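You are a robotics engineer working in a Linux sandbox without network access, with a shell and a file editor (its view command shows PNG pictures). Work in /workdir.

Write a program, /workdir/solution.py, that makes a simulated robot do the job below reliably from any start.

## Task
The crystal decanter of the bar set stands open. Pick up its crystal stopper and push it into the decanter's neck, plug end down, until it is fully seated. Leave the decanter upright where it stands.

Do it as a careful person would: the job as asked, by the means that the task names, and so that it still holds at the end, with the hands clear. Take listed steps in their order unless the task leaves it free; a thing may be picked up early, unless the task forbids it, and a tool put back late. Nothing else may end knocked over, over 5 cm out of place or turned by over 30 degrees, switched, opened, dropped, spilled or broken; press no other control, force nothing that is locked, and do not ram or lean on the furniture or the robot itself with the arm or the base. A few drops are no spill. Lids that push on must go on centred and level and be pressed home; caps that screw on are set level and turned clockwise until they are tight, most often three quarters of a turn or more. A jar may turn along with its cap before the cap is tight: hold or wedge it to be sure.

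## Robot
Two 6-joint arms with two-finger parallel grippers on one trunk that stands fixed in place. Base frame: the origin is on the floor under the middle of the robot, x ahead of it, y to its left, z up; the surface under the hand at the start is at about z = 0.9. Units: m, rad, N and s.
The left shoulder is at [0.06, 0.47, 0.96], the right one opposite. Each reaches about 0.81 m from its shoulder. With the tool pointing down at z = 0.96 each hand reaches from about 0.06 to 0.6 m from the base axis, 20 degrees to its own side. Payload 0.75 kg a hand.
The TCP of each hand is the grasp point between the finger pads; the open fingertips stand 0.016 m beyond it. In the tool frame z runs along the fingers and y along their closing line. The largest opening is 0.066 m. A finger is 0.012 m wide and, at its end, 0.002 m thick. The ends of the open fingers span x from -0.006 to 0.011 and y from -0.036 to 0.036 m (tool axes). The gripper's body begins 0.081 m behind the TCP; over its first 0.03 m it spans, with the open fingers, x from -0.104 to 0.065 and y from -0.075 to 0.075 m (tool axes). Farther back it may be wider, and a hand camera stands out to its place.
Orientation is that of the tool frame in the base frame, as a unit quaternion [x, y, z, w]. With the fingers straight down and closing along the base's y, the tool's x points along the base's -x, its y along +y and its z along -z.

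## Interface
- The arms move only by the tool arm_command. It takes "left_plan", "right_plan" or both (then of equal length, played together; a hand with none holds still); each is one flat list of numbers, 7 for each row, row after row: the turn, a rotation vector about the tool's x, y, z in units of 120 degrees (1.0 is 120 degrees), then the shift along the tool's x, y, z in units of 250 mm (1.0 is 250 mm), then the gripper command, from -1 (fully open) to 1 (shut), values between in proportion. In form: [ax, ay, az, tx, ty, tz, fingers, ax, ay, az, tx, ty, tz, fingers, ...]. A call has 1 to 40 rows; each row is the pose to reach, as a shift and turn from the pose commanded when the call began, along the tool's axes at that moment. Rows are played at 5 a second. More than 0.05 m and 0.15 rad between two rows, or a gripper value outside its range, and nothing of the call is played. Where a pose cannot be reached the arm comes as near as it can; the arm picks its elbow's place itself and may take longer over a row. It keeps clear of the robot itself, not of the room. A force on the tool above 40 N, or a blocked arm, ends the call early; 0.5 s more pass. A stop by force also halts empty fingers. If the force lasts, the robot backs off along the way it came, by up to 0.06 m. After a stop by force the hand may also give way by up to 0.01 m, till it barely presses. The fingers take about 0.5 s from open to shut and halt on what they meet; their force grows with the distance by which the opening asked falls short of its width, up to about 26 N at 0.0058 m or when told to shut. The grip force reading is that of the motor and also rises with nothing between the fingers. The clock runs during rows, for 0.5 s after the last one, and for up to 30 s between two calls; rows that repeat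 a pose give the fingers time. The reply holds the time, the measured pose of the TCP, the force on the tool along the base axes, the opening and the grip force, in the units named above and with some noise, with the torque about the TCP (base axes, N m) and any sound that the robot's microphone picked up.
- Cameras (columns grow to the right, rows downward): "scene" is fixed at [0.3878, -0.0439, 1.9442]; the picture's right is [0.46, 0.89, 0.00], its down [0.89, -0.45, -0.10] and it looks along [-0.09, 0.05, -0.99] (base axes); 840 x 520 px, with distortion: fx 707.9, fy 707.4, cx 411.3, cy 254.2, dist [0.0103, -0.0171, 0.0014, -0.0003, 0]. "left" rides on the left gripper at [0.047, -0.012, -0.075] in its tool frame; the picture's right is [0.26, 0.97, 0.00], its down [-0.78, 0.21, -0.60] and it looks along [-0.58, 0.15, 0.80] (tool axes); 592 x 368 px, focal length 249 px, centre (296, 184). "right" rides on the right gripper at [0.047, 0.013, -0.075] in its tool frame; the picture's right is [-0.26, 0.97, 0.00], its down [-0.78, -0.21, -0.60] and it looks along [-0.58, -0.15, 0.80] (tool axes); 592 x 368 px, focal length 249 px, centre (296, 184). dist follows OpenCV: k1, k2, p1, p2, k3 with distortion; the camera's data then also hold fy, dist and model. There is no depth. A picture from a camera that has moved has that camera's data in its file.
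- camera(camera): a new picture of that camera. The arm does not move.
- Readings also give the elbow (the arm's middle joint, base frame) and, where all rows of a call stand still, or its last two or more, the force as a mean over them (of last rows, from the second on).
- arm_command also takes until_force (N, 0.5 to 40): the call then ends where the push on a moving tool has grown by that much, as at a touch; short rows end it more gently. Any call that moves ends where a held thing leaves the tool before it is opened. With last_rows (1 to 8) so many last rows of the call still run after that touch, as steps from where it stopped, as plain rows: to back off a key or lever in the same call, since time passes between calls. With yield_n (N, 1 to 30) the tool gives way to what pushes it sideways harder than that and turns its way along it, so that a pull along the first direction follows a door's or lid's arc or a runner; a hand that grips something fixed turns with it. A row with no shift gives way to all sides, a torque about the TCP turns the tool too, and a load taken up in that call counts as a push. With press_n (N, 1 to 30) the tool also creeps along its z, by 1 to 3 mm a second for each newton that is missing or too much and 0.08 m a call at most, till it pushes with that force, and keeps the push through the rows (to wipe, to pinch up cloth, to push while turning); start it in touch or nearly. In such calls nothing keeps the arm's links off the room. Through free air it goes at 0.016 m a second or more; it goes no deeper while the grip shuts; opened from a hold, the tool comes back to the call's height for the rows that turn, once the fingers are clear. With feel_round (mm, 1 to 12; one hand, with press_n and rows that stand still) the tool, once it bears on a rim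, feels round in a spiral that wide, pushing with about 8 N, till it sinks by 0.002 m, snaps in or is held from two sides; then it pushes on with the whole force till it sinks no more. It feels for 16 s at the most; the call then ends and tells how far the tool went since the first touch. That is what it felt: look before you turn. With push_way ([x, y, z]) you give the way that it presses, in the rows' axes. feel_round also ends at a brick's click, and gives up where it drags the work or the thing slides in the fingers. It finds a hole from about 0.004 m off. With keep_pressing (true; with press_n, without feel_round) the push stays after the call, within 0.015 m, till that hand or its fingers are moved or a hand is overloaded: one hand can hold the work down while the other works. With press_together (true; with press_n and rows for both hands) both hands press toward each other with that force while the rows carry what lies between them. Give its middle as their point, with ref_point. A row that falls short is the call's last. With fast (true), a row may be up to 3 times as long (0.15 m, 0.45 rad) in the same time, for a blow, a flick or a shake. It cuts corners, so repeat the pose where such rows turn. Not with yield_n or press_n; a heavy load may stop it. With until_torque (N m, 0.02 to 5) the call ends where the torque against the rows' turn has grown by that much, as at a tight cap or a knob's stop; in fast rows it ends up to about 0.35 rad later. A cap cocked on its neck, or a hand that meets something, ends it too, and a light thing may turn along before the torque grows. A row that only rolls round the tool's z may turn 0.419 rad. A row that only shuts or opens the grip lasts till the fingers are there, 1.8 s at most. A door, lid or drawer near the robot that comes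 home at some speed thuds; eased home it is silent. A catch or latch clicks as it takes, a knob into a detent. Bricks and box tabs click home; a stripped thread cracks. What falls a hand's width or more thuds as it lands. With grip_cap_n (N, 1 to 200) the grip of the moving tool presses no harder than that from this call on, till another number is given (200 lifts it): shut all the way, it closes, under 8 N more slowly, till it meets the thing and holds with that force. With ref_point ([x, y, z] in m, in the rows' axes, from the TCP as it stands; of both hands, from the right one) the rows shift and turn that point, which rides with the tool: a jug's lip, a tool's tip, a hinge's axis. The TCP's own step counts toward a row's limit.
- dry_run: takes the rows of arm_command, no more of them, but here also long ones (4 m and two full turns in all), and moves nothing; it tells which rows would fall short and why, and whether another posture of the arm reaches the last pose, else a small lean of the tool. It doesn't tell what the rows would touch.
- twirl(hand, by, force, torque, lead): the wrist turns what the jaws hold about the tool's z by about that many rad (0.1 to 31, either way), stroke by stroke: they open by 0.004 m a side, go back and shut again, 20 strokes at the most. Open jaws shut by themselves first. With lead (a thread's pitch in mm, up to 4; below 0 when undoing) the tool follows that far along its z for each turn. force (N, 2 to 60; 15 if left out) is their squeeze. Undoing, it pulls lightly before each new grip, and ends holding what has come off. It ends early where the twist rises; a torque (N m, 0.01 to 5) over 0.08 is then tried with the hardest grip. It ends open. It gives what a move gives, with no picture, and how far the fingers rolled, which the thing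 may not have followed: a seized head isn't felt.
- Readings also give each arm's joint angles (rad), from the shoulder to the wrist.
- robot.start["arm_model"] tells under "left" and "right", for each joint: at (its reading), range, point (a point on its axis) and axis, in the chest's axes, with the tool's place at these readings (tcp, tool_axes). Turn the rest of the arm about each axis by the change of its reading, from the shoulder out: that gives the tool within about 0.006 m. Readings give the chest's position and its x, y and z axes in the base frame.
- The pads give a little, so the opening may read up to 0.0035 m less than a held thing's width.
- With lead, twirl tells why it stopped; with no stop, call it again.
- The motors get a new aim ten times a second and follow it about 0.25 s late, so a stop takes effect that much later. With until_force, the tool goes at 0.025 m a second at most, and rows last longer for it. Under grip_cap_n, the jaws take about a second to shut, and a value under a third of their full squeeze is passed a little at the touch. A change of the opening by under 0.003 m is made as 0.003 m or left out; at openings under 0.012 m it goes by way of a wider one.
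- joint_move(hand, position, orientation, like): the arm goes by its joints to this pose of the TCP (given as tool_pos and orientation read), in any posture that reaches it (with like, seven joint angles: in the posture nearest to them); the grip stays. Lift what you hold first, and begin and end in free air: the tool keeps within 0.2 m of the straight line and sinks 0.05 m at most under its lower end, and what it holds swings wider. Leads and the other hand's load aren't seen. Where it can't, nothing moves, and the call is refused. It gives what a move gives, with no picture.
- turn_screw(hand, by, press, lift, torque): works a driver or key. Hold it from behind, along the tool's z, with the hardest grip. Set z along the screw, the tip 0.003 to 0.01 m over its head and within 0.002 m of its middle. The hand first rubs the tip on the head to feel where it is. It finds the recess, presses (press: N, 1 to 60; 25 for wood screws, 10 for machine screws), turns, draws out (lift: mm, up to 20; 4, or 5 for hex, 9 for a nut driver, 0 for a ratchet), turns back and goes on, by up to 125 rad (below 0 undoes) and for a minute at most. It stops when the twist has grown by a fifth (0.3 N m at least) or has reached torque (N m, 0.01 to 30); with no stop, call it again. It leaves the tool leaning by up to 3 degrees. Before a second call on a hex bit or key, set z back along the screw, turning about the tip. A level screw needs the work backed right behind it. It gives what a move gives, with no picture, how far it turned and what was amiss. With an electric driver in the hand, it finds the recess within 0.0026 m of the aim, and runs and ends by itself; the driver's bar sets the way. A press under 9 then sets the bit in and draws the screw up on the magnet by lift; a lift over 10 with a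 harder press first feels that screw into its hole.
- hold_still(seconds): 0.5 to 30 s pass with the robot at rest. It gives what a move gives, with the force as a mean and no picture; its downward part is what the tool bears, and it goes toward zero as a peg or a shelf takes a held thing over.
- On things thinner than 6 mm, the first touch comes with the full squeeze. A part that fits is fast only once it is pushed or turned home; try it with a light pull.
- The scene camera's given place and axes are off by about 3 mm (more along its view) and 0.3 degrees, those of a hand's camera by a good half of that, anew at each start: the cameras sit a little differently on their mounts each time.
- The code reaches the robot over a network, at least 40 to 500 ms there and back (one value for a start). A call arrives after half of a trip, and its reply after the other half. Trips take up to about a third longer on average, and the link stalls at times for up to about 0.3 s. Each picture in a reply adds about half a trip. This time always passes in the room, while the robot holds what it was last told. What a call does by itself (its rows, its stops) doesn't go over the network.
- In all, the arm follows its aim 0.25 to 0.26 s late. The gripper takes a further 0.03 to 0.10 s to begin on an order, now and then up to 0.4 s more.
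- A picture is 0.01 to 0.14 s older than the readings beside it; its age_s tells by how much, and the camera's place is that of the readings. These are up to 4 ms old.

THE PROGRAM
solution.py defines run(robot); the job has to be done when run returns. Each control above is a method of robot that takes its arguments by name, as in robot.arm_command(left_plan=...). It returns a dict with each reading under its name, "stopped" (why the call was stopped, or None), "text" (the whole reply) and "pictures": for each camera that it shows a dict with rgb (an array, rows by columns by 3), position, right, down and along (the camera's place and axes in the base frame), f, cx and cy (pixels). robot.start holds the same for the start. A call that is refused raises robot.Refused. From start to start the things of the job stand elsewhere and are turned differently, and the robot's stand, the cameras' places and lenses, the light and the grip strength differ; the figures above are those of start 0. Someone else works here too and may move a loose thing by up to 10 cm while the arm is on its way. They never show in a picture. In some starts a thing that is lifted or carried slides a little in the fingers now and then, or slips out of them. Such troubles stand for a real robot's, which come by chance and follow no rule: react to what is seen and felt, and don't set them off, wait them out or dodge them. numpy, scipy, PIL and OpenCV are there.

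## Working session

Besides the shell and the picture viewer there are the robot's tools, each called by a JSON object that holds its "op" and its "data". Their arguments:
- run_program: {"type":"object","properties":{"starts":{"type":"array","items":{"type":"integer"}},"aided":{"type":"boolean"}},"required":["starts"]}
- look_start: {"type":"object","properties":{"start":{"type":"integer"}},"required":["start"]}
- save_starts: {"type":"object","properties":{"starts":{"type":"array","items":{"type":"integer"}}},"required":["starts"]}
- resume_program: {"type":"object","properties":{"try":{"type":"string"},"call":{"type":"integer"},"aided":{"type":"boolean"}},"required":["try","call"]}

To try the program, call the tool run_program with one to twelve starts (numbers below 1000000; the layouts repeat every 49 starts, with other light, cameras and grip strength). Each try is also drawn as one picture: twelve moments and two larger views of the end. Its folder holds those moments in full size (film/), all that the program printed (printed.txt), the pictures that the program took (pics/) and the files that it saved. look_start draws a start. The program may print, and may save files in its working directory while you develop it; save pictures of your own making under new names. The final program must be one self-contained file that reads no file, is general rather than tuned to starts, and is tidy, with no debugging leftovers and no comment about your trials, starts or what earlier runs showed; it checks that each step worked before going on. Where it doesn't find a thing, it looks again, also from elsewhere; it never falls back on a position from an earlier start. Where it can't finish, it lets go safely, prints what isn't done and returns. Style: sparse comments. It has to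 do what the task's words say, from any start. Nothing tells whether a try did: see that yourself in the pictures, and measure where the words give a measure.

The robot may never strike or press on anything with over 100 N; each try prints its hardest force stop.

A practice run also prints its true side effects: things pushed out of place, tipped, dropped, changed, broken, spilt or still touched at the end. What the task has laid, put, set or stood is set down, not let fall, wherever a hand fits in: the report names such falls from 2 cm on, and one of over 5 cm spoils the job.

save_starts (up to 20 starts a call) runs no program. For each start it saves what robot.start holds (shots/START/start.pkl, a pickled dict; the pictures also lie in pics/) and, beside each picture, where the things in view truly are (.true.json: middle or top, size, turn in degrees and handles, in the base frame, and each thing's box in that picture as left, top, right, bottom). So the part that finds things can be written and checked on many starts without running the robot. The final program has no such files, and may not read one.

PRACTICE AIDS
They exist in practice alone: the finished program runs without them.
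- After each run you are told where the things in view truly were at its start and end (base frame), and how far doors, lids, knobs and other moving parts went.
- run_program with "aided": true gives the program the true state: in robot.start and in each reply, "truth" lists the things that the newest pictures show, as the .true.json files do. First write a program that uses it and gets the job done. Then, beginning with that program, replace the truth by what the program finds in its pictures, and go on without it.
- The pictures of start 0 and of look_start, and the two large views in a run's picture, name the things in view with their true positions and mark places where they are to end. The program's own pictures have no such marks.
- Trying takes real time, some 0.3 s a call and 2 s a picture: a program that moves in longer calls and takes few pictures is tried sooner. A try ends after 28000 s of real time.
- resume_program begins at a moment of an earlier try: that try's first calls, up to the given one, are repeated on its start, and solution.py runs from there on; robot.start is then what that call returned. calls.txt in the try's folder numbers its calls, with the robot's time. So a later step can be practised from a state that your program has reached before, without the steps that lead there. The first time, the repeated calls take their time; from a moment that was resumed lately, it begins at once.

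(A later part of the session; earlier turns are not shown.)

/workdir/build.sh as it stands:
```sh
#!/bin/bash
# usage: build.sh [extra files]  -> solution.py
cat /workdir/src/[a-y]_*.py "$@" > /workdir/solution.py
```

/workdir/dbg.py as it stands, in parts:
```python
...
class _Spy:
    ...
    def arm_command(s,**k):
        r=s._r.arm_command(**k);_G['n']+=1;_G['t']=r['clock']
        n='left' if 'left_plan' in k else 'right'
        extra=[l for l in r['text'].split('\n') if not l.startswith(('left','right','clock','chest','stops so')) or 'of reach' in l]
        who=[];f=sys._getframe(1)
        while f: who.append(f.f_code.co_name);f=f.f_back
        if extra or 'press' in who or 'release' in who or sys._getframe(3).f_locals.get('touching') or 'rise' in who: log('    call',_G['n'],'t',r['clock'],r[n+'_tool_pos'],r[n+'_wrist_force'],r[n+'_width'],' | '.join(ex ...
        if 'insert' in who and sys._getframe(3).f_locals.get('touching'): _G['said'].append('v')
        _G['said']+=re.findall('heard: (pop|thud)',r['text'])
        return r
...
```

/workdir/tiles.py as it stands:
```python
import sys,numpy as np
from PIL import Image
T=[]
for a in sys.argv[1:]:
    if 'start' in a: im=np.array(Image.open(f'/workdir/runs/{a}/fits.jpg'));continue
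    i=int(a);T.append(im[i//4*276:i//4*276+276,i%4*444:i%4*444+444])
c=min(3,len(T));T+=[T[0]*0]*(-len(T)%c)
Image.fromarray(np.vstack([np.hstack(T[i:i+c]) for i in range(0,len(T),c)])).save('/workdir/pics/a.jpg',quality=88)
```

{"op": "run_program", "data": {"starts": [200,204,208,212,216,220,224,228,232,236,240,244]}}

```text
start 200: the program ran to its end; ended at 108 s after 47 calls; force stops 0; side effects: none; picture: runs/041_start200/film.png
truly, at the start (base frame, m): crystal decanter middle [0.324, -0.061, 0.994], turned -90.0 degrees; crystal stopper middle [0.38, 0.15, 0.932], turned -90.0 degrees
truly, at the end (base frame, m): crystal decanter middle [0.324, -0.061, 0.994], turned -90.0 degrees; sticky notes middle [0.535, 0.355, 0.905], turned -108.0 degrees; felt buffing block middle [0.575, 0.465, 0.916], turned -15.0 degrees; crystal stopper middle [0.324, -0.061, 1.099], turned -64.0 degrees
truly, parts that move: tablet lid turns from 0 (shut) to 126 (open) degrees: 126.5 at the start, 126.5 to 126.5 on the way, 126.5 at the end
The stopper is seated.

start 204: the program ran to its end; ended at 136 s after 72 calls; force stops 0; side effects: none; picture: runs/041_start204/film.png
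truly, at the start (base frame, m): crystal decanter middle [0.468, 0.046, 0.994], turned -91.0 degrees; crystal stopper middle [0.43, 0.15, 0.932], turned -90.0 degrees; sticky notes middle [0.585, 0.355, 0.905], turned -108.0 degrees
truly, at the end (base frame, m): crystal decanter middle [0.468, 0.046, 0.994], turned -91.0 degrees; sticky notes middle [0.585, 0.355, 0.905], turned -108.0 degrees
truly, parts that move: tablet lid turns from 0 (shut) to 126 (open) degrees: 126.5 at the start, 126.5 to 126.5 on the way, 126.5 at the end
Trouble: the stopper is not where it was.
Trouble: the stopper is not where it was.
The stopper is seated.

start 208: the program ran to its end; ended at 88 s after 47 calls; force stops 0; side effects: none; picture: runs/041_start208/film.png
truly, at the start (base frame, m): crystal decanter middle [0.422, -0.058, 0.994], turned 88.0 degrees; sticky notes middle [0.585, 0.355, 0.905], turned -108.0 degrees; felt buffing block middle [0.625, 0.465, 0.916], turned -15.0 degrees; crystal stopper middle [0.43, 0.15, 0.932], turned -90.0 degrees
truly, at the end (base frame, m): crystal decanter middle [0.422, -0.058, 0.994], turned 88.0 degrees; sticky notes middle [0.585, 0.355, 0.905], turned -108.0 degrees; crystal stopper middle [0.422, -0.058, 1.099], turned -53.0 degrees
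truly, parts that move: tablet lid turns from 0 (shut) to 126 (open) degrees: 126.5 at the start, 126.5 to 126.5 on the way, 126.5 at the end
The stopper is seated.

start 212: the program ran to its end; ended at 129 s after 71 calls; force stops 0; side effects: none; picture: runs/041_start212/film.png
truly, at the start (base frame, m): crystal decanter middle [0.458, -0.137, 0.994], turned 8.0 degrees; sticky notes middle [0.585, 0.355, 0.905], turned -108.0 degrees; felt buffing block middle [0.625, 0.465, 0.916], turned -15.0 degrees; crystal stopper middle [0.43, 0.15, 0.932], turned -90.0 degrees
truly, at the end (base frame, m): crystal decanter middle [0.458, -0.137, 0.994], turned 8.0 degrees; crystal stopper middle [0.458, -0.137, 1.099], turned -140.0 degrees; sticky notes middle [0.585, 0.355, 0.905], turned -108.0 degrees
truly, parts that move: tablet lid turns from 0 (shut) to 126 (open) degrees: 126.5 at the start, 126.5 to 126.5 on the way, 126.5 at the end
The stopper is seated.

start 216: the program ran to its end; ended at 143 s after 73 calls; force stops 0; side effects: none; picture: runs/041_start216/film.png
truly, at the start (base frame, m): crystal decanter middle [0.312, -0.052, 0.994], turned -100.0 degrees; felt buffing block middle [0.575, 0.415, 0.916], turned -15.0 degrees; sticky notes middle [0.535, 0.305, 0.905], turned -108.0 degrees; granite tooling slab middle [0.605, 0.625, 0.92], turned -90.0 degrees; cut glass tumbler middle [0.628, -0.324, 0.958], turned -69.0 degrees; crystal stopper middle [0.38, 0.1, 0.932], turned -90.0 degrees; leather coaster middle [0.631, -0.325, 0.911], turned -90.0 degrees
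truly, at the end (base frame, m): crystal decanter middle [0.312, -0.052, 0.994], turned -100.0 degrees; felt buffing block middle [0.575, 0.415, 0.916], turned -15.0 degrees; sticky notes middle [0.535, 0.305, 0.905], turned -108.0 degrees; crystal stopper middle [0.312, -0.052, 1.099], turned -64.0 degrees
truly, parts that move: tablet lid turns from 0 (shut) to 126 (open) degrees: 126.5 at the start, 126.5 to 126.5 on the way, 126.5 at the end
Trouble: the stopper slid in the fingers.
The stopper is seated.

start 220: the program ran to its end; ended at 228 s after 110 calls; force stops 0; side effects: none; picture: runs/041_start220/film.png
truly, at the start (base frame, m): crystal decanter middle [0.446, -0.082, 0.994], turned -115.0 degrees; crystal stopper middle [0.48, 0.2, 0.932], turned -90.0 degrees; sticky notes middle [0.635, 0.405, 0.905], turned -108.0 degrees; felt buffing block middle [0.675, 0.515, 0.916], turned -15.0 degrees
truly, at the end (base frame, m): crystal decanter middle [0.446, -0.082, 0.994], turned -116.0 degrees; crystal stopper middle [0.446, -0.082, 1.099], turned -135.0 degrees
truly, parts that move: tablet lid turns from 0 (shut) to 126 (open) degrees: 126.5 at the start, 126.5 to 126.5 on the way, 126.5 at the end
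The stopper is seated.

start 224: the program ran to its end; ended at 397 s after 183 calls; force stops 11, the hardest at 40 N; side effects: none; picture: runs/041_start224/film.png
truly, at the start (base frame, m): crystal decanter middle [0.456, -0.03, 0.994], turned 134.0 degrees; crystal stopper middle [0.43, 0.15, 0.932], turned -90.0 degrees
truly, at the end (base frame, m): crystal decanter middle [0.456, -0.03, 0.994], turned 134.0 degrees; sticky notes middle [0.585, 0.355, 0.905], turned -108.0 degrees
truly, parts that move: tablet lid turns from 0 (shut) to 126 (open) degrees: 126.5 at the start, 126.5 to 126.5 on the way, 126.5 at the end
Trouble: the stopper slipped out of the fingers.
Trouble: the stopper slipped out of the fingers.
Trouble: the left arm did not get there (stopped in row 5 (left hand): the force on the tool passed its limit at 40 N (the readings are from after the stop); the commanded pose is now the measured one).
Trouble: the left arm did not get there (stopped in row 8 (left hand): the force on the tool passed its limit at 40 N (the readings are from after the stop); the commanded pose is now the measured one).
Trouble: the left arm did not get there (stopped in row 3 (left hand): the force on the tool passed its limit at 40 N (the readings are from after the stop); the commanded pose is now the measured one).
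Trouble: the left arm did not get there (stopped in row 5 (left hand): the force on the tool passed its limit at 40 N (the readings are from after the stop); the commanded pose is now the measured one).
Trouble: the left arm did not get there (stopped in row 5 (left hand): the force on the tool passed its limit at 40 N (the readings are from after the stop); the commanded pose is now the measured one).
Trouble: the left arm did not get there (stopped in row 11 (left hand): the force on the tool passed its limit at 40 N (the readings are from after the stop); the commanded pose is now the measured one).
Trouble: the left arm did not get there (stopped in row 5 (left hand): the force on the tool passed its limit at 40 N (the readings are from after the stop); the commanded pose is now the measured one).
Trouble: the left arm did not get there (stopped in row 5 (left hand): the force on the tool passed its limit at 40 N (the readings are from after the stop); the commanded pose is now the measured one).
Trouble: the left arm did not get there (stopped in row 10 (left hand): the force on the tool passed its limit at 40 N (the readings are from after the stop); the commanded pose is now the measured one).
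Trouble: the left arm did not get there (stopped in row 6 (left hand): the force on the tool passed its limit at 40 N (the readings are from after the stop); the commanded pose is now the measured one).
Trouble: the left arm did not get there (stopped in row 10 (left hand): the force on the tool passed its limit at 40 N (the readings are from after the stop); the commanded pose is now the measured one).
The stopper is seated.

start 228: the program ran to its end; ended at 104 s after 45 calls; force stops 0; side effects: none; picture: runs/041_start228/film.png
truly, at the start (base frame, m): crystal decanter middle [0.456, -0.205, 0.994], turned 5.0 degrees; crystal stopper middle [0.43, 0.1, 0.932], turned -90.0 degrees; felt buffing block middle [0.625, 0.415, 0.916], turned -15.0 degrees; sticky notes middle [0.585, 0.305, 0.905], turned -108.0 degrees
truly, at the end (base frame, m): crystal decanter middle [0.456, -0.205, 0.994], turned 4.0 degrees; crystal stopper middle [0.456, -0.205, 1.099], turned -121.0 degrees
truly, parts that move: tablet lid turns from 0 (shut) to 126 (open) degrees: 126.5 at the start, 126.5 to 126.5 on the way, 126.5 at the end
The stopper is seated.

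start 232: the program ran to its end; ended at 200 s after 91 calls; force stops 3, the hardest at 40 N; side effects: none; picture: runs/041_start232/film.png
truly, at the start (base frame, m): crystal decanter middle [0.317, -0.128, 0.994], turned -179.0 degrees; sticky notes middle [0.535, 0.355, 0.905], turned -108.0 degrees; felt buffing block middle [0.575, 0.465, 0.916], turned -15.0 degrees; crystal stopper middle [0.38, 0.15, 0.932], turned -90.0 degrees
truly, at the end (base frame, m): crystal decanter middle [0.317, -0.128, 0.994], turned -179.0 degrees; crystal stopper middle [0.317, -0.128, 1.099], turned -35.0 degrees; sticky notes middle [0.535, 0.355, 0.905], turned -108.0 degrees; felt buffing block middle [0.575, 0.465, 0.916], turned -15.0 degrees
truly, parts that move: tablet lid turns from 0 (shut) to 126 (open) degrees: 126.5 at the start, 126.5 to 126.5 on the way, 126.5 at the end
Trouble: the left arm did not get there (stopped in row 3 (left hand): the force on the tool passed its limit at 40 N (the readings are from after the stop); the commanded pose is now the measured one).
Trouble: the left arm did not get there (stopped in row 8 (left hand): the force on the tool passed its limit at 40 N (the readings are from after the stop); the commanded pose is now the measured one).
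Trouble: the left arm did not get there (stopped in row 7 (left hand): the force on the tool passed its limit at 40 N (the readings are from after the stop); the commanded pose is now the measured one).
The stopper is seated.

start 236: the program ran to its end; ended at 153 s after 69 calls; force stops 0; side effects: none; picture: runs/041_start236/film.png
truly, at the start (base frame, m): crystal decanter middle [0.359, -0.136, 0.994], turned 124.0 degrees; crystal stopper middle [0.43, 0.1, 0.932], turned -90.0 degrees; felt buffing block middle [0.625, 0.415, 0.916], turned -15.0 degrees; sticky notes middle [0.585, 0.305, 0.905], turned -108.0 degrees
truly, at the end (base frame, m): crystal decanter middle [0.359, -0.136, 0.994], turned 124.0 degrees; crystal stopper middle [0.359, -0.136, 1.099], turned -25.0 degrees
truly, parts that move: tablet lid turns from 0 (shut) to 126 (open) degrees: 126.5 at the start, 126.5 to 126.5 on the way, 126.5 at the end
The stopper is seated.

start 240: the program ran to its end; ended at 178 s after 89 calls; force stops 0; side effects: none; picture: runs/041_start240/film.png
truly, at the start (base frame, m): crystal decanter middle [0.424, -0.112, 0.994], turned 164.0 degrees; crystal stopper middle [0.48, 0.1, 0.932], turned -90.0 degrees
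truly, at the end (base frame, m): crystal decanter middle [0.424, -0.112, 0.994], turned 164.0 degrees; crystal stopper middle [0.424, -0.112, 1.099], turned -135.0 degrees
truly, parts that move: tablet lid turns from 0 (shut) to 126 (open) degrees: 126.5 at the start, 126.5 to 126.5 on the way, 126.5 at the end
Trouble: the stopper slipped out of the fingers.
The stopper is seated.

start 244: the program ran to its end; ended at 87 s after 44 calls; force stops 0; side effects: none; picture: runs/041_start244/film.png
truly, at the start (base frame, m): crystal decanter middle [0.446, 0.021, 0.994], turned 57.0 degrees; crystal stopper middle [0.43, 0.2, 0.932], turned -90.0 degrees
truly, at the end (base frame, m): crystal decanter middle [0.446, 0.021, 0.994], turned 57.0 degrees; sticky notes middle [0.585, 0.405, 0.905], turned -108.0 degrees
truly, parts that move: tablet lid turns from 0 (shut) to 126 (open) degrees: 126.5 at the start, 126.5 to 126.5 on the way, 126.5 at the end
The stopper is seated.
```

View /workdir/runs/041_start232/film.png

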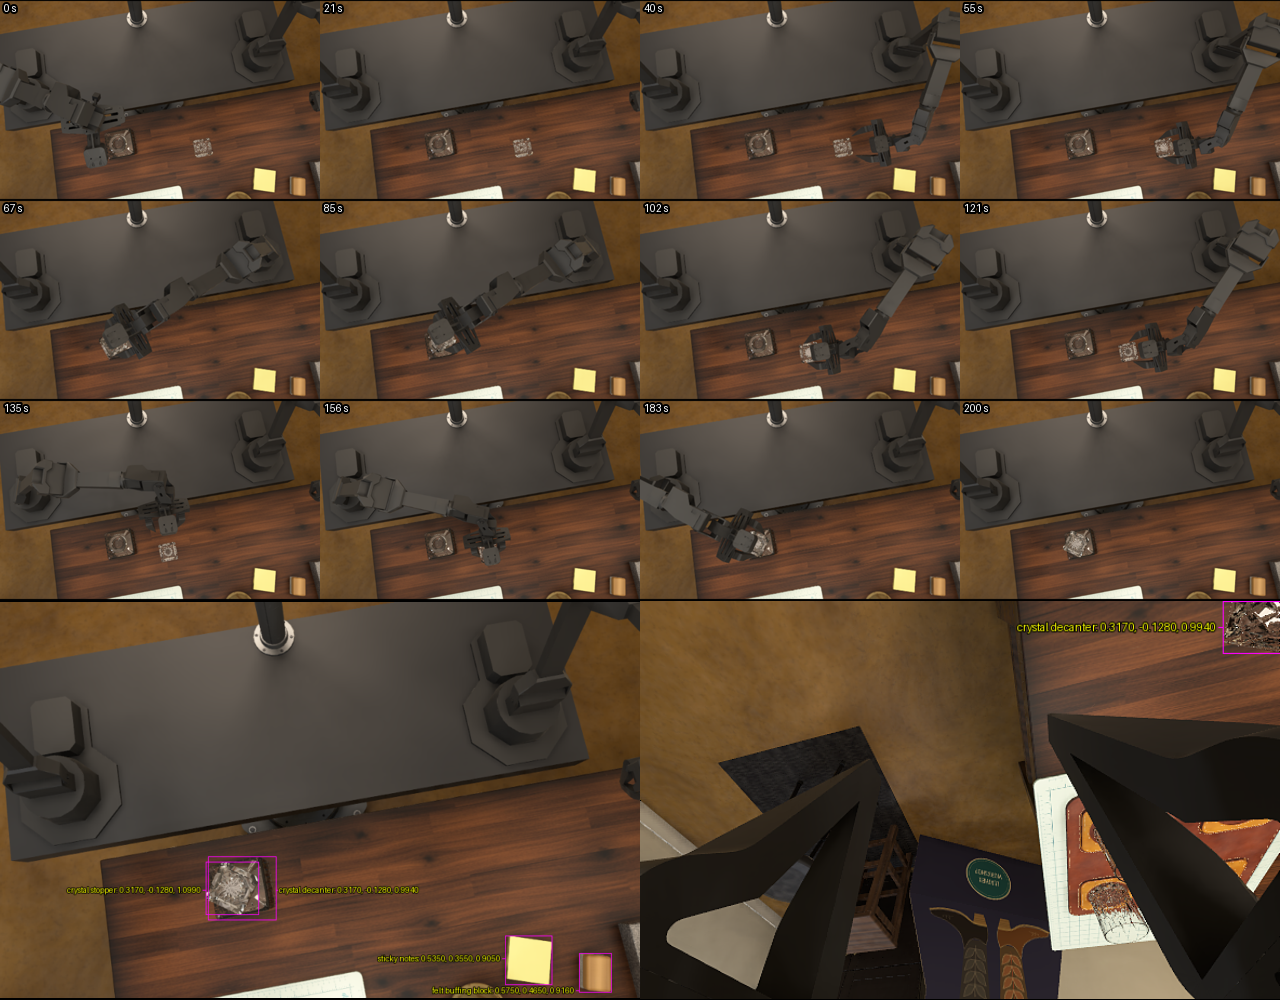

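```bash
cd /workdir && ls runs/041_start232 runs/041_start232/film; head -50 runs/041_start232/calls.txt | tr '\n' ';'; echo; ls runs/041_start232/pics | grep png | tr '\n' ' '
```

```text
runs/041_start232:
calls.txt
film
film.png
pics
printed.txt
solution.py

runs/041_start232/film:
00_0s.png
01_21s.png
02_40s.png
03_55s.png
04_67s.png
05_85s.png
06_102s.png
07_121s.png
08_135s.png
09_156s.png
10_183s.png
11_200s.png
1 4.6 s arm_command;2 5.0 s camera;3 11.8 s arm_command;4 12.2 s camera;5 21.4 s arm_command;6 25.6 s arm_command;7 26.0 s camera;8 33.5 s arm_command;9 34.0 s camera;10 34.6 s camera;11 38.9 s arm_command;12 40.5 s arm_command;13 40.9 s camera;14 43.8 s arm_command;15 45.3 s arm_command;16 46.9 s arm_command;17 47.3 s camera;18 49.7 s arm_command;19 51.8 s arm_command;20 54.1 s arm_command;21 54.6 s camera;22 55.4 s camera;23 61.2 s arm_command;24 61.6 s camera;25 62.3 s camera;26 66.3 s arm_command;27 66.8 s camera;28 68.9 s arm_command;29 70.4 s arm_command;30 72.0 s arm_command;31 72.4 s camera;32 74.4 s arm_command;33 76.3 s arm_command;34 78.1 s arm_command;35 80.0 s arm_command;36 82.7 s arm_command;37 84.6 s arm_command;38 85.0 s camera;39 87.7 s arm_command;40 89.6 s arm_command;41 91.3 s arm_command;42 93.5 s arm_command;43 96.0 s arm_command;44 96.4 s camera;45 102.3 s arm_command;46 102.7 s camera;47 106.0 s arm_command;48 108.6 s arm_command;49 110.5 s arm_command;50 112.6 s arm_command;
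000_left.png 000_right.png 000_scene.png 002_scene.png 005_right.png 009_left.png 012_scene.png 013_left.png 017_left.png 022_left.png 027_left.png 028_scene.png 031_scene.png 032_left.png 034_left.png 040_left.png 049_scene.png 056_scene.png 059_left.png 070_scene.png 075_scene.png 076_right.png 081_right.png 084_right.png 089_right.png 090_scene.png 092_scene.png 093_right.png 095_right.png 097_right.png 111_right.png 112_scene.png 
```

```bash
cd /workdir && cp solution.py final_v1.py && sed -i "s/log('    call',_G\['n'\],'t',r\['clock'\],r\[n+'_tool_pos'\],r\[n+'_wrist_force'\],r\[n+'_width'\],/log('    call',_G['n'],'t',r['clock'],r[n+'_tool_pos'],r[n+'_wrist_force'],r[n+'_width'],'elbow',r[n+'_joint angles'][3],'<'.join(who[2:5]),/; s/if extra or 'press' in who/if extra or norm(np.array(r[n+'_wrist_force']))>22 or 'press' in who/" dbg.py && ./build.sh dbg.py && grep -c elbow dbg.py
```

```text
1
```

{"op": "run_program", "data": {"starts": [232,224,204,220], "aided": true}}

```text
start 232: the program ran to its end; ended at 228 s after 107 calls; force stops 3, the hardest at 40 N; side effects: none; picture: runs/042_start232/film.png
truly, at the start (base frame, m): crystal decanter middle [0.317, -0.128, 0.994], turned -179.0 degrees; sticky notes middle [0.535, 0.355, 0.905], turned -108.0 degrees; felt buffing block middle [0.575, 0.465, 0.916], turned -15.0 degrees; crystal stopper middle [0.38, 0.15, 0.932], turned -90.0 degrees
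truly, at the end (base frame, m): crystal decanter middle [0.317, -0.128, 0.994], turned -179.0 degrees; crystal stopper middle [0.317, -0.128, 1.099], turned -35.0 degrees; sticky notes middle [0.535, 0.355, 0.905], turned -108.0 degrees; felt buffing block middle [0.575, 0.465, 0.916], turned -15.0 degrees
truly, parts that move: tablet lid turns from 0 (shut) to 126 (open) degrees: 126.5 at the start, 126.5 to 126.5 on the way, 126.5 at the end
sur; picL; insL; Trouble: the left arm did not get there (stopped in row 4 (left hand): the force on the tool passed its limit at 40 N (the readings are from after the stop); the commanded pose is now the measured one).; Trouble: the left arm did not get there (stopped in row 3 (left hand): the force on the tool passed its limit at 40 N (the readings are from after the stop); the commanded pose is now the measured one).; insL; Trouble: the left arm did not get there (stopped in row 4 (left hand): the force on the tool passed its limit at 40 N (the readings are from after the stop); the commanded pose is now the measured one).; insL; Trouble: the stopper has turned in the fingers.; setL; picR; insR; v; preR; on_; The stopper is seated. | ([0.317, -0.128, 1.099], 0)

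start 224: the program ran to its end; ended at 193 s after 95 calls; force stops 4, the hardest at 40 N; side effects: none; picture: runs/042_start224/film.png
truly, at the start (base frame, m): crystal decanter middle [0.456, -0.03, 0.994], turned 134.0 degrees; crystal stopper middle [0.43, 0.15, 0.932], turned -90.0 degrees
truly, at the end (base frame, m): crystal decanter middle [0.456, -0.03, 0.994], turned 134.0 degrees; sticky notes middle [0.585, 0.355, 0.905], turned -108.0 degrees; felt buffing block middle [0.625, 0.465, 0.916], turned -15.0 degrees
truly, parts that move: tablet lid turns from 0 (shut) to 126 (open) degrees: 126.5 at the start, 126.5 to 126.5 on the way, 126.5 at the end
sur; picL; insL; Trouble: the left arm did not get there (stopped in row 4 (left hand): the force on the tool passed its limit at 40 N (the readings are from after the stop); the commanded pose is now the measured one).; Trouble: the left arm did not get there (stopped in row 6 (left hand): the force on the tool passed its limit at 40 N (the readings are from after the stop); the commanded pose is now the measured one).; setL; Trouble: the left arm did not get there (stopped in row 6 (left hand): the force on the tool passed its limit at 40 N (the readings are from after the stop); the commanded pose is now the measured one).; setL; Trouble: the left arm did not get there (stopped in row 7 (left hand): the force on the tool passed its limit at 40 N (the readings are from after the stop); the commanded pose is now the measured one).; setL; picL; insL; v; preL; on_; The stopper is seated. | ([0.456, -0.03, 1.099], 0)

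start 204: the program ran to its end; ended at 996 s after 443 calls; force stops 0; side effects: none; picture: runs/042_start204/film.png
truly, at the start (base frame, m): crystal decanter middle [0.468, 0.046, 0.994], turned -91.0 degrees; crystal stopper middle [0.43, 0.15, 0.932], turned -90.0 degrees; sticky notes middle [0.585, 0.355, 0.905], turned -108.0 degrees
truly, at the end (base frame, m): crystal decanter middle [0.468, 0.046, 0.994], turned -91.0 degrees; sticky notes middle [0.585, 0.355, 0.905], turned -108.0 degrees
truly, parts that move: tablet lid turns from 0 (shut) to 126 (open) degrees: 126.5 at the start, 126.5 to 126.5 on the way, 126.5 at the end
sur; picL; insL; v; preL; on_; picL; Trouble: the stopper is not where it was.; sur; on_; picL; Trouble: the stopper is not where it was.; sur; on_; picL; Trouble: the stopper is not where it was.; sur; on_; picL; Trouble: the stopper is not where it was.; sur; on_; picL; Trouble: the stopper is not where it was.; sur; on_; picL; pop; Trouble: the stopper is not where it was.; sur; on_; picR; Trouble: the stopper is not where it was.; sur; on_; Trouble: the stopper can't be found.; sur; on_; picL; pop; insL; v; preL; on_; picL; Trouble: the stopper is not where it was.; sur; on_; picL; Trouble: the stopper is not where it was.; sur; on_; picL; Trouble: the stopper is not where it was.; sur; on_; nud; Trouble: no hand can get at the stopper.; sur; on_; nud; Trouble: no hand can get at the stopper.; sur; on_; nud; Trouble: no hand can get at the stopper.; Not done: the stopper is not seated in the decanter. | ([0.468, 0.046, 1.099], 0)

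start 220: the program ran to its end; ended at 161 s after 73 calls; force stops 0; side effects: none; picture: runs/042_start220/film.png
truly, at the start (base frame, m): crystal decanter middle [0.446, -0.082, 0.994], turned -115.0 degrees; crystal stopper middle [0.48, 0.2, 0.932], turned -90.0 degrees; sticky notes middle [0.635, 0.405, 0.905], turned -108.0 degrees; felt buffing block middle [0.675, 0.515, 0.916], turned -15.0 degrees
truly, at the end (base frame, m): crystal decanter middle [0.446, -0.082, 0.994], turned -116.0 degrees; crystal stopper middle [0.446, -0.082, 1.099], turned -130.0 degrees
truly, parts that move: tablet lid turns from 0 (shut) to 126 (open) degrees: 126.5 at the start, 126.5 to 126.5 on the way, 126.5 at the end
sur; picL; setL; picR; insR; v; preR; on_; The stopper is seated. | ([0.446, -0.082, 1.099], 0)
```

```bash
cd /workdir && for s in 232 224; do echo "### $s"; awk '/== insert/{f=1} f{print}' runs/042_start$s/log.txt | grep -v -E "tile|^Trouble: the left" | cut -c1-165 | head -32; done
```

```text
### 232
== insert t 54.0 call 22 left
    TRUE sto [0.329, -0.02, 1.146] y-60.0 t11 dec [0.317, -0.128, 0.994] y-179.0 t0
  look left NOT PLACED [0. 0. 0. 0. 0. 0.] held 0.35 d [ 0.1  0.4 -0. ] [-0.   0.1 -0.6] at [ 326.5  -10.8 1113.8]
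  fit insert D 0.36 [ 317.2 -125.8  898.2] d [ 6.3 -0.8 -1.8  0.   0.   0. ]
    TRUE sto [0.315, -0.129, 1.156] y-64.0 t1 dec [0.317, -0.128, 0.994] y-179.0 t0
  look left - [0. 0. 0. 0. 0. 0.] held 0.42 d [ 0.1 -0.1 -0.1] [-0.2 -0.5 -0.2] at [ 316.  -126.1 1124.2]
  fit line_up D 0.36 [ 317.3 -126.   898. ] d [ 0.1 -0.2 -0.2  0.   0.   0. ]
  fit line_up D 0.00 [ 317.3 -126.   898. ] d [0. 0. 0. 0. 0. 0.]
    call 28 t 69.6 [0.3166, -0.1292, 1.1558] [-10.9, 28.6, -18.1] 0.0605 elbow 0.637 follow<line<settle stopped in row 4 (left hand): the force on the tool passed it
    call 30 t 73.3 [0.316, -0.1315, 1.1616] [-12.3, 30.1, -19.5] 0.0605 elbow 0.52 follow<line<rise 
    call 31 t 75.2 [0.3135, -0.1265, 1.1717] [-1.6, 5.1, -12.7] 0.0605 elbow 0.485 follow<line<rise 
    call 32 t 76.7 [0.3128, -0.1256, 1.1698] [-12.4, 29.5, -19.3] 0.0605 elbow 0.517 follow<line<rise stopped in row 3 (left hand): the force on the tool passed its 
    call 34 t 80.3 [0.3133, -0.1275, 1.1637] [-5.9, 14.9, -6.9] 0.0605 elbow 0.398 follow<line<rise 
    call 35 t 82.7 [0.3087, -0.1162, 1.181] [15.7, -32.2, 14.5] 0.0605 elbow 0.483 follow<line<rise 
    call 36 t 85.2 [0.2967, -0.0952, 1.2139] [-0.1, 1.3, -11.3] 0.0605 elbow 0.445 follow<line<rise 
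    TRUE sto [0.299, -0.095, 1.192] y-65.0 t2 dec [0.317, -0.128, 0.994] y-179.0 t0
== insert t 85.2 call 37 left
    call 38 t 89.5 [0.3355, -0.0209, 1.1734] [13.6, -25.2, 13.4] 0.0605 elbow 0.97 follow<move<travel 
    TRUE sto [0.336, -0.019, 1.152] y-60.0 t9 dec [0.317, -0.128, 0.994] y-179.0 t0
  look left NOT PLACED [0. 0. 0. 0. 0. 0.] held 0.40 d [-0.1 -0.2 -0. ] [-0.   0.2  0.6] at [ 333.4  -10.8 1120. ]
  fit insert D 0.33 [ 317.  -125.7  899.1] d [-0.3  0.3  1.   0.   0.   0. ]
    call 41 t 94.6 [0.314, -0.1265, 1.1767] [-10.1, 27.1, -17.1] 0.0605 elbow 0.552 follow<move<insert 
    TRUE sto [0.315, -0.128, 1.154] y-64.0 t1 dec [0.317, -0.128, 0.994] y-179.0 t0
  look left - [0. 0. 0. 0. 0. 0.] held 0.42 d [ 0.   0.2 -0. ] [ 0.2 -0.3 -0.4] at [ 315.6 -125.3 1122.2]
  fit line_up D 0.31 [ 317.  -125.3  899.3] d [0.  0.4 0.3 0.  0.  0. ]
  fit line_up D 0.08 [ 317.5 -124.8  899.3] d [0.5 0.5 0.  0.  0.  0. ]
    call 43 t 97.0 [0.3146, -0.1269, 1.1612] [-11.3, 29.1, -18.6] 0.0605 elbow 0.621 follow<line<settle stopped in row 4 (left hand): the force on the tool passed it
    call 45 t 100.7 [0.3158, -0.1324, 1.1521] [-7.2, 18.5, -9.7] 0.0605 elbow 0.489 follow<line<rise 
    call 46 t 102.8 [0.3123, -0.1253, 1.1684] [9.2, -21.5, 3.9] 0.0605 elbow 0.466 follow<line<rise 
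    call 47 t 105.3 [0.3047, -0.1058, 1.2047] [5.5, -18.6, 4.3] 0.0605 elbow 0.405 follow<line<rise 
    TRUE sto [0.306, -0.105, 1.184] y-65.0 t1 dec [0.317, -0.128, 0.994] y-179.0 t0
== insert t 105.3 call 48 left
### 224
== insert t 55.5 call 23 left
    call 24 t 61.9 [0.4365, 0.0794, 1.1698] [-16.2, 18.0, -18.5] 0.0604 elbow 1.035 follow<move<travel 
    TRUE sto [0.432, 0.077, 1.152] y-45.0 t8 dec [0.456, -0.03, 0.994] y134.0 t0
  look left NOT PLACED [0. 0. 0. 0. 0. 0.] held 0.41 d [0.7 0.4 0.3] [-0.5 -2.  -0.6] at [ 426.6   85.1 1122.9]
  fit insert D 0.40 [453.  -27.5 902.2] d [0.9 2.  2.2 0.  0.  0. ]
    TRUE sto [0.456, -0.032, 1.148] y-50.0 t1 dec [0.456, -0.03, 0.994] y134.0 t0
  look left - [0. 0. 0. 0. 0. 0.] held 0.36 d [ 0.1 -0.3  0.1] [-0.  -0.4  0.3] at [ 453.2  -27.5 1118.7]
  fit line_up D 0.41 [452.  -26.  902.6] d [-1.   1.5  0.4  0.   0.   0. ]
  fit line_up D 0.18 [452.  -25.7 902.6] d [0.  0.3 0.  0.  0.  0. ]
    call 29 t 69.7 [0.4611, -0.0315, 1.1429] [-19.6, 22.7, -17.9] 0.0604 elbow 0.593 follow<line<settle stopped in row 4 (left hand): the force on the tool passed it
    call 30 t 71.5 [0.4621, -0.0323, 1.1417] [-21.0, 26.3, -19.8] 0.0604 elbow 0.581 relax<withdraw<attempt 
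    call 31 t 73.3 [0.4638, -0.0351, 1.1429] [-19.0, 24.8, -17.9] 0.0604 elbow 0.426 follow<line<rise 
    call 32 t 75.4 [0.4576, -0.0271, 1.1516] [8.6, -11.9, 9.9] 0.0604 elbow 0.501 follow<line<rise stopped in row 6 (left hand): the force on the tool passed its lim
    call 33 t 77.2 [0.4577, -0.0269, 1.1522] [-20.6, 25.5, -19.4] 0.0604 elbow 0.492 relax<withdraw<attempt 
    call 34 t 78.8 [0.4554, -0.0231, 1.1578] [3.8, -2.7, -2.9] 0.0604 elbow 0.466 follow<line<rise 
    call 35 t 80.7 [0.4508, -0.0169, 1.1637] [15.8, -19.2, 7.5] 0.0604 elbow 0.476 follow<line<rise 
    call 36 t 83.0 [0.4368, -0.0016, 1.1953] [-0.3, 0.3, -11.7] 0.0604 elbow 0.457 follow<line<rise 
    TRUE sto [0.432, -0.005, 1.177] y-50.0 t3 dec [0.456, -0.03, 0.994] y134.0 t0
== set_down t 83.0 call 37 left (array([460., 180., 900.]), 0)
    call 38 t 85.5 [0.4393, 0.0044, 1.1954] [-18.6, 22.6, -22.2] 0.0604 elbow 0.515 follow<move<travel stopped in row 6 (left hand): the force on the tool passed its
    TRUE sto [0.435, 0.0, 1.175] y-52.0 t3 dec [0.456, -0.03, 0.994] y134.0 t0
== set_down t 87.3 call 40 left (array([460., 180., 900.]), 0)
    call 41 t 90.1 [0.4482, 0.0108, 1.1666] [-21.1, 23.3, -20.7] 0.0604 elbow 0.621 follow<move<travel stopped in row 7 (left hand): the force on the tool passed its
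    call 42 t 91.9 [0.4492, 0.0091, 1.162] [-21.2, 24.3, -22.0] 0.0604 elbow 0.6 relax<withdraw<attempt 
    call 43 t 93.5 [0.4517, 0.0067, 1.1591] [-21.1, 23.5, -20.7] 0.0604 elbow 0.473 follow<line<rise 
    call 44 t 95.5 [0.4463, 0.0124, 1.1769] [13.8, -15.4, 4.7] 0.0604 elbow 0.403 follow<line<rise 
    call 45 t 97.9 [0.4274, 0.0338, 1.2088] [12.5, -12.7, 3.4] 0.0604 elbow 0.492 follow<line<rise 
    TRUE sto [0.423, 0.032, 1.19] y-56.0 t8 dec [0.456, -0.03, 0.994] y134.0 t0
== set_down t 97.9 call 46 left (array([460., 180., 900.]), 0)
    TRUE sto [0.464, 0.175, 0.999] y-75.0 t6 dec [0.456, -0.03, 0.994] y134.0 t0
  look left placed [-0.  -0.4 -0.1  0.  -0.  -0.1] held 0.37 d [1.5 0.3 0.9] [ 0.8 -4.1  0.4] at [461.6 174.8 969.1]
    call 50 t 110.3 [0.4684, 0.1751, 0.9554] [1.3, 0.5, 11.2] 0.0604 elbow 1.784 follow<line<set_down 
```

```bash
cd /workdir && awk '/== press/{f=1} f{print}' runs/042_start204/log.txt | cut -c1-190 | head -62; grep -E "on_decanter[ :] *[0-9n]" runs/042_start204/log.txt | cut -c1-120
```

```text
== press t 59.6 call 30 left
    call 31 t 61.4 [0.4664, 0.043, 1.1169] [16.5, -17.0, 8.5] 0.0605 elbow 1.175 follow<line<press 
    call 32 t 65.0 [0.4637, 0.0446, 1.1152] [-7.9, 8.9, -9.3] 0.0605 elbow 1.297 bear_down<press<g heard: snap | stopped in row 15 (left hand): the force on the tool changed by as much as wa
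    call 33 t 66.7 [0.4638, 0.0448, 1.1163] [-1.9, 1.7, -0.1] 0.0661 elbow 1.293 set_grip<release<press 
    call 34 t 68.2 [0.4643, 0.0447, 1.1218] [-11.6, 14.8, -9.8] 0.0661 elbow 1.26 follow<line<rise 
    call 35 t 69.8 [0.4631, 0.044, 1.1371] [-3.0, 2.9, -8.5] 0.0661 elbow 1.211 follow<line<rise 
    call 36 t 71.7 [0.4655, 0.0475, 1.1628] [-13.9, 15.5, -12.5] 0.0661 elbow 1.122 follow<line<rise 
    call 37 t 73.6 [0.4503, 0.0619, 1.1795] [15.2, -15.4, 8.4] 0.0661 elbow 1.162 follow<line<release 
== on_decanter t 73.6 call 37
    call 38 t 76.3 [0.3642, 0.1532, 1.1975] [9.2, -11.8, 8.7] 0.0661 elbow 1.522 follow<move<travel 
    TRUE sto [0.468, 0.046, 1.099] y-45.0 t0 dec [0.468, 0.046, 0.994] y-91.0 t0
  look left NOT PLACED [0. 0. 0. 0. 0. 0.]
    call 40 t 78.9 [0.3322, 0.1884, 1.2349] [2.2, 0.7, -7.6] 0.0661 elbow 1.482 follow<move<travel 
  look left NOT PLACED [0. 0. 0. 0. 0. 0.]
  on_decanter 0.26 gl 1.00 depth 7.3 lean 4.2 [ 466.4   52.7 1082.     4.2   -0.3   13.4]
   tile 14 pic 15
== pick t 78.9 call 42 left (array([ 0. ,  0. , 48.7]), 130)
    call 43 t 83.9 [0.4415, 0.1533, 1.229] [-17.5, 7.5, -17.0] 0.0661 elbow 0.92 follow<move<travel 
  look left NOT PLACED [0. 0. 0. 0. 0. 0.]
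  fit pick S 0.22 [ 462.1   52.9 1080.9] d [-4.3  0.3 -1.1 -0.   0.   5.4]
   tile 15 pic 18
  settle 2 [ 1.2  0.4  2.   0.1  0.4 -0. ]
  look left NOT PLACED [0. 0. 0. 0. 0. 0.]
  fit pick S 0.17 [ 460.7   55.8 1080.5] d [-1.4  2.9 -0.4  0.  -0.   0.3]
   tile 16 pic 19
Trouble: the stopper is not where it was.
    call 49 t 91.7 [0.447, 0.0906, 1.1758] [-16.4, 12.0, -13.3] 0.0661 elbow 1.051 follow<line<rise 
    call 50 t 93.2 [0.4482, 0.0901, 1.1899] [-16.9, 12.7, -15.7] 0.0661 elbow 0.969 follow<line<rise 
    call 51 t 95.0 [0.4487, 0.0896, 1.2168] [-17.9, 12.5, -16.7] 0.0661 elbow 0.782 follow<line<rise 
    call 52 t 96.5 [0.3002, -0.4698, 1.1669] [-9.6, -0.5, -12.1] 0.0661 elbow 1.543 follow<line<rise 
    call 53 t 98.2 [0.3008, -0.4699, 1.1832] [-10.1, -1.4, -12.8] 0.0661 elbow 1.468 follow<line<rise 
    call 54 t 100.0 [0.3006, -0.4699, 1.2083] [-10.0, 1.4, -14.9] 0.0661 elbow 1.34 follow<line<rise 
== survey t 100.0 call 55
    TRUE dec [0.468, 0.046, 0.994] y-91.0 t0
  search 1.7s [('0.32', [469.0, 43.0], 0), ('0.24', [499.0, 43.0], 0), ('0.18', [499.0, 14.0], 0), ('0.16', [468.0, 20.0], 0)]
    TRUE sto [0.468, 0.046, 1.099] y-45.0 t0 dec [0.468, 0.046, 0.994] y-91.0 t0
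  look left placed [-0.3  0.   0.3 -0.1  0.   0. ]
  identify D [ 468.7   43.5 1004. ] ['0.25'] [ 468.9   43.9 1004. ] 0
   tile 17 pic 22
== on_decanter t 111.0 call 59
  look left NOT PLACED [0. 0. 0. 0. 0. 0.]
  look left NOT PLACED [0. 0. 0. 0. 0. 0.]
  on_decanter 0.26 gl 1.00 depth 7.1 lean 4.1 [ 467.    53.  1081.9    4.1   -0.3   13.2]
   tile 18 pic 24
== pick t 117.1 call 63 left (array([-0. ,  0. , 48.7]), 130)
    call 64 t 121.7 [0.4429, 0.1557, 1.2279] [-18.5, 8.1, -16.4] 0.0661 elbow 0.932 follow<move<travel 
  look left NOT PLACED [0. 0. 0. 0. 0. 0.]
  fit pick S 0.22 [ 462.3   50.5 1078.6] d [-4.7 -2.5 -3.4 -0.  -0.   8.1]
   tile 19 pic 26
  settle 3 [ 0.4  0.7 -0.8  0.1  0.2  0. ]
  look left NOT PLACED [0. 0. 0. 0. 0. 0.]
  fit pick S 0.24 [ 462.2   48.5 1075.1] d [-0.  -1.9 -3.5 -0.   0.   2.3]
   tile 20 pic 27
  settle 1 [-0.9  0.5  1.1 -0.1 -0.1 -0.1]
  look left - [0. 0. 0. 0. 0. 0.]
  fit pick S 0.15 [ 462.2   47.5 1073.9] d [-0.  -1.  -1.2  0.  -0.  -0.7]
   tile 21 pic 28
Trouble: the stopper is not where it was.
    call 73 t 133.1 [0.4538, 0.0636, 1.1492] [-15.8, 14.2, -12.3] 0.0661 elbow 1.094 follow<line<rise 
    call 74 t 134.8 [0.4553, 0.064, 1.1654] [-5.7, 6.2, -3.2] 0.0661 elbow 1.012 follow<line<rise 
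    call 75 t 136.7 [0.4545, 0.064, 1.1913] [-18.0, 14.6, -15.9] 0.0661 elbow 0.881 follow<line<rise 
== survey t 136.7 call 76
  on_decanter 0.26 gl 1.00 depth 7.3 lean 4.2 [ 466.4   52.7 1082.     4.2   -0.3   13.4]
  on_decanter 0.26 gl 1.00 depth 7.1 lean 4.1 [ 467.    53.  1081.9    4.1   -0.3   13.2]
  on_decanter 0.24 gl 1.00 depth 10.7 lean 1.6 [ 470.4   46.9 1078.3    1.6   -0.1   11. ]
  on_decanter 0.26 gl 1.00 depth 7.2 lean 4.4 [ 466.4   52.9 1081.8    4.4   -0.2   13.1]
  on_decanter 0.24 gl 1.00 depth 7.3 lean 3.6 [ 465.9   52.3 1081.7    3.6    0.5   13.2]
  on_decanter 0.24 gl 1.00 depth 9.7 lean 1.8 [ 471.1   47.2 1079.3    1.7   -0.5   11.7]
  on_decanter: none
  on_decanter: none
  on_decanter 0.38 gl 1.00 depth 26.3 lean 0.0 [ 469.    42.6 1062.7   -0.     0.    62.2]
  on_decanter 0.23 gl 1.00 depth 10.8 lean 1.0 [ 468.9   46.4 1078.1    1.     0.4    1.5]
  on_decanter 0.22 gl 1.00 depth 10.7 lean 1.7 [ 470.8   47.3 1078.3    1.6   -0.3   11.8]
  on_decanter 0.26 gl 1.00 depth -1000.0 lean 4.8 [ 467.3   54.  1081.8    4.8   -0.3   13.2]
  on_decanter 0.25 gl 1.00 depth 7.1 lean 4.1 [ 467.1   52.7 1081.9    4.1   -0.2   13.4]
  on_decanter 0.25 gl 1.00 depth 7.0 lean 4.3 [ 466.8   53.  1082.     4.3   -0.5   13. ]
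  on_decanter 0.24 gl 1.00 depth 7.1 lean 4.6 [ 467.7   53.1 1081.9    4.6   -0.7   13.8]
```

```bash
cd /workdir && python tiles.py 042_start204 14 15 16 18 20 21; cat t26.py; cat t10.py | head -30
```

```text
from dev import *
import sys
rng=np.random.default_rng(1)
def chain(room,hands):
    t0=time.time();P=Plan(room,hands);t1=time.time()-t0
    S=room.stopper;o='%.1fs'%t1
    for k in range(6):
        G=P.grasp(S)
        if G is None:
            t0=time.time()
            try: h,a,b=P.shove()
            except Trouble: o+=' !!';break
            w=(b-a)[:3,3];w/=norm(w);c=np.degrees(np.arctan2(w[1],w[0]))
            o+=' NUDGE %s c%.1f tilt %.0f %.1fs'%(h.name[0],c,180-lean_of(a)/DEG,time.time()-t0)
            S=room.stopper=shifted(S,w*.06);o+=' d%.0f'%(1000*norm((middle_of(STOPPER,S)-room.decanter[:3,3])[:2]));continue
        h,g=G
        h.held=inv(g);tool=S@g
        o+=' | %s tilt %.0f ease %.2f'%(h.name[0],180-lean_of(tool)/DEG,h.arm.ease(h.joints(tool)))
        S=P.stand(h)
        if S is None:
            c,m=room.insertion(h,h.held);o+=' => tilt %.0f cost %.1f'%(180-lean_of(m@g)/DEG,c);break
        o+=' -> (%.2f %.2f L%.0f) tilt %.0f'%(*S[:2,3],lean_of(S)/DEG,180-lean_of(S@g)/DEG)
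        if lean_of(S)>80*DEG:
            m=middle_of(STOPPER,S);yaw=np.arctan2(S[1,2],S[0,2]);S=pose(m*(1,1,0))@turned(UP,yaw)@resting(rng.choice([90,66.3]),360)[0]
            o+='L%.0f'%(lean_of(S)/DEG)
        room.stopper=S;h.held=None;P=Plan(room,hands)
    h=None
    for h in hands: h.held=None
    return o
if sys.argv[1]=='old':
    for _f in sorted(glob.glob('/workdir/src_v5/[a-y]_*.py')): exec(compile(open(_f).read(),_f,'exec'))
for s in STARTS:
    r=FakeRobot(s);T=truth(s);v=View(r.start['pictures']['scene'])
    if s in(25,74): T['crystal stopper']['centre']=[.53,.15]
    room=Room();t=T['crystal decanter'];room.decanter=standing(*t['centre'][:2],t['yaw']*DEG);room.stopper=standing(*T['crystal stopper']['centre'][:2],0)
    room.chart(v)
    print(s,chain(room,[Hand(r,n) for n in ('left','right')])[4:],flush=True)
from dev import *
import sys
rng=np.random.default_rng(1)
def chain(room,hands):
    t0=time.time();P=Plan(room,hands);t1=time.time()-t0
    S=room.stopper;o='%.1fs'%t1
    for k in range(6):
        G=P.grasp(S)
        if G is None:
            t0=time.time()
            try: h,a,b=P.shove()
            except Trouble: o+=' !!';break
            w=(b-a)[:3,3];w/=norm(w);c=np.degrees(np.arctan2(w[1],w[0]))
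            o+=' NUDGE %s c%.1f tilt %.0f %.1fs'%(h.name[0],c,180-lean_of(a)/DEG,time.time()-t0)
            S=room.stopper=shifted(S,w*.06);o+=' d%.0f'%(1000*norm((middle_of(STOPPER,S)-room.decanter[:3,3])[:2]));continue
        h,g=G
        h.held=inv(g);tool=S@g
        o+=' | %s tilt %.0f ease %.2f'%(h.name[0],180-lean_of(tool)/DEG,h.arm.ease(h.joints(tool)))
        S=P.stand(h)
        if S is None:
            c,m=room.insertion(h,h.held);o+=' => tilt %.0f cost %.1f'%(180-lean_of(m@g)/DEG,c);break
        o+=' -> (%.2f %.2f L%.0f) tilt %.0f'%(*S[:2,3],lean_of(S)/DEG,180-lean_of(S@g)/DEG)
        if lean_of(S)>80*DEG:
            m=middle_of(STOPPER,S);yaw=np.arctan2(S[1,2],S[0,2]);S=pose(m*(1,1,0))@turned(UP,yaw)@resting(rng.choice([90,66.3]),360)[0]
            o+='L%.0f'%(lean_of(S)/DEG)
        room.stopper=S;h.held=None;P=Plan(room,hands)
    h=None
    for h in hands: h.held=None
    return o
for s in range(int(sys.argv[1]),49,6):
```

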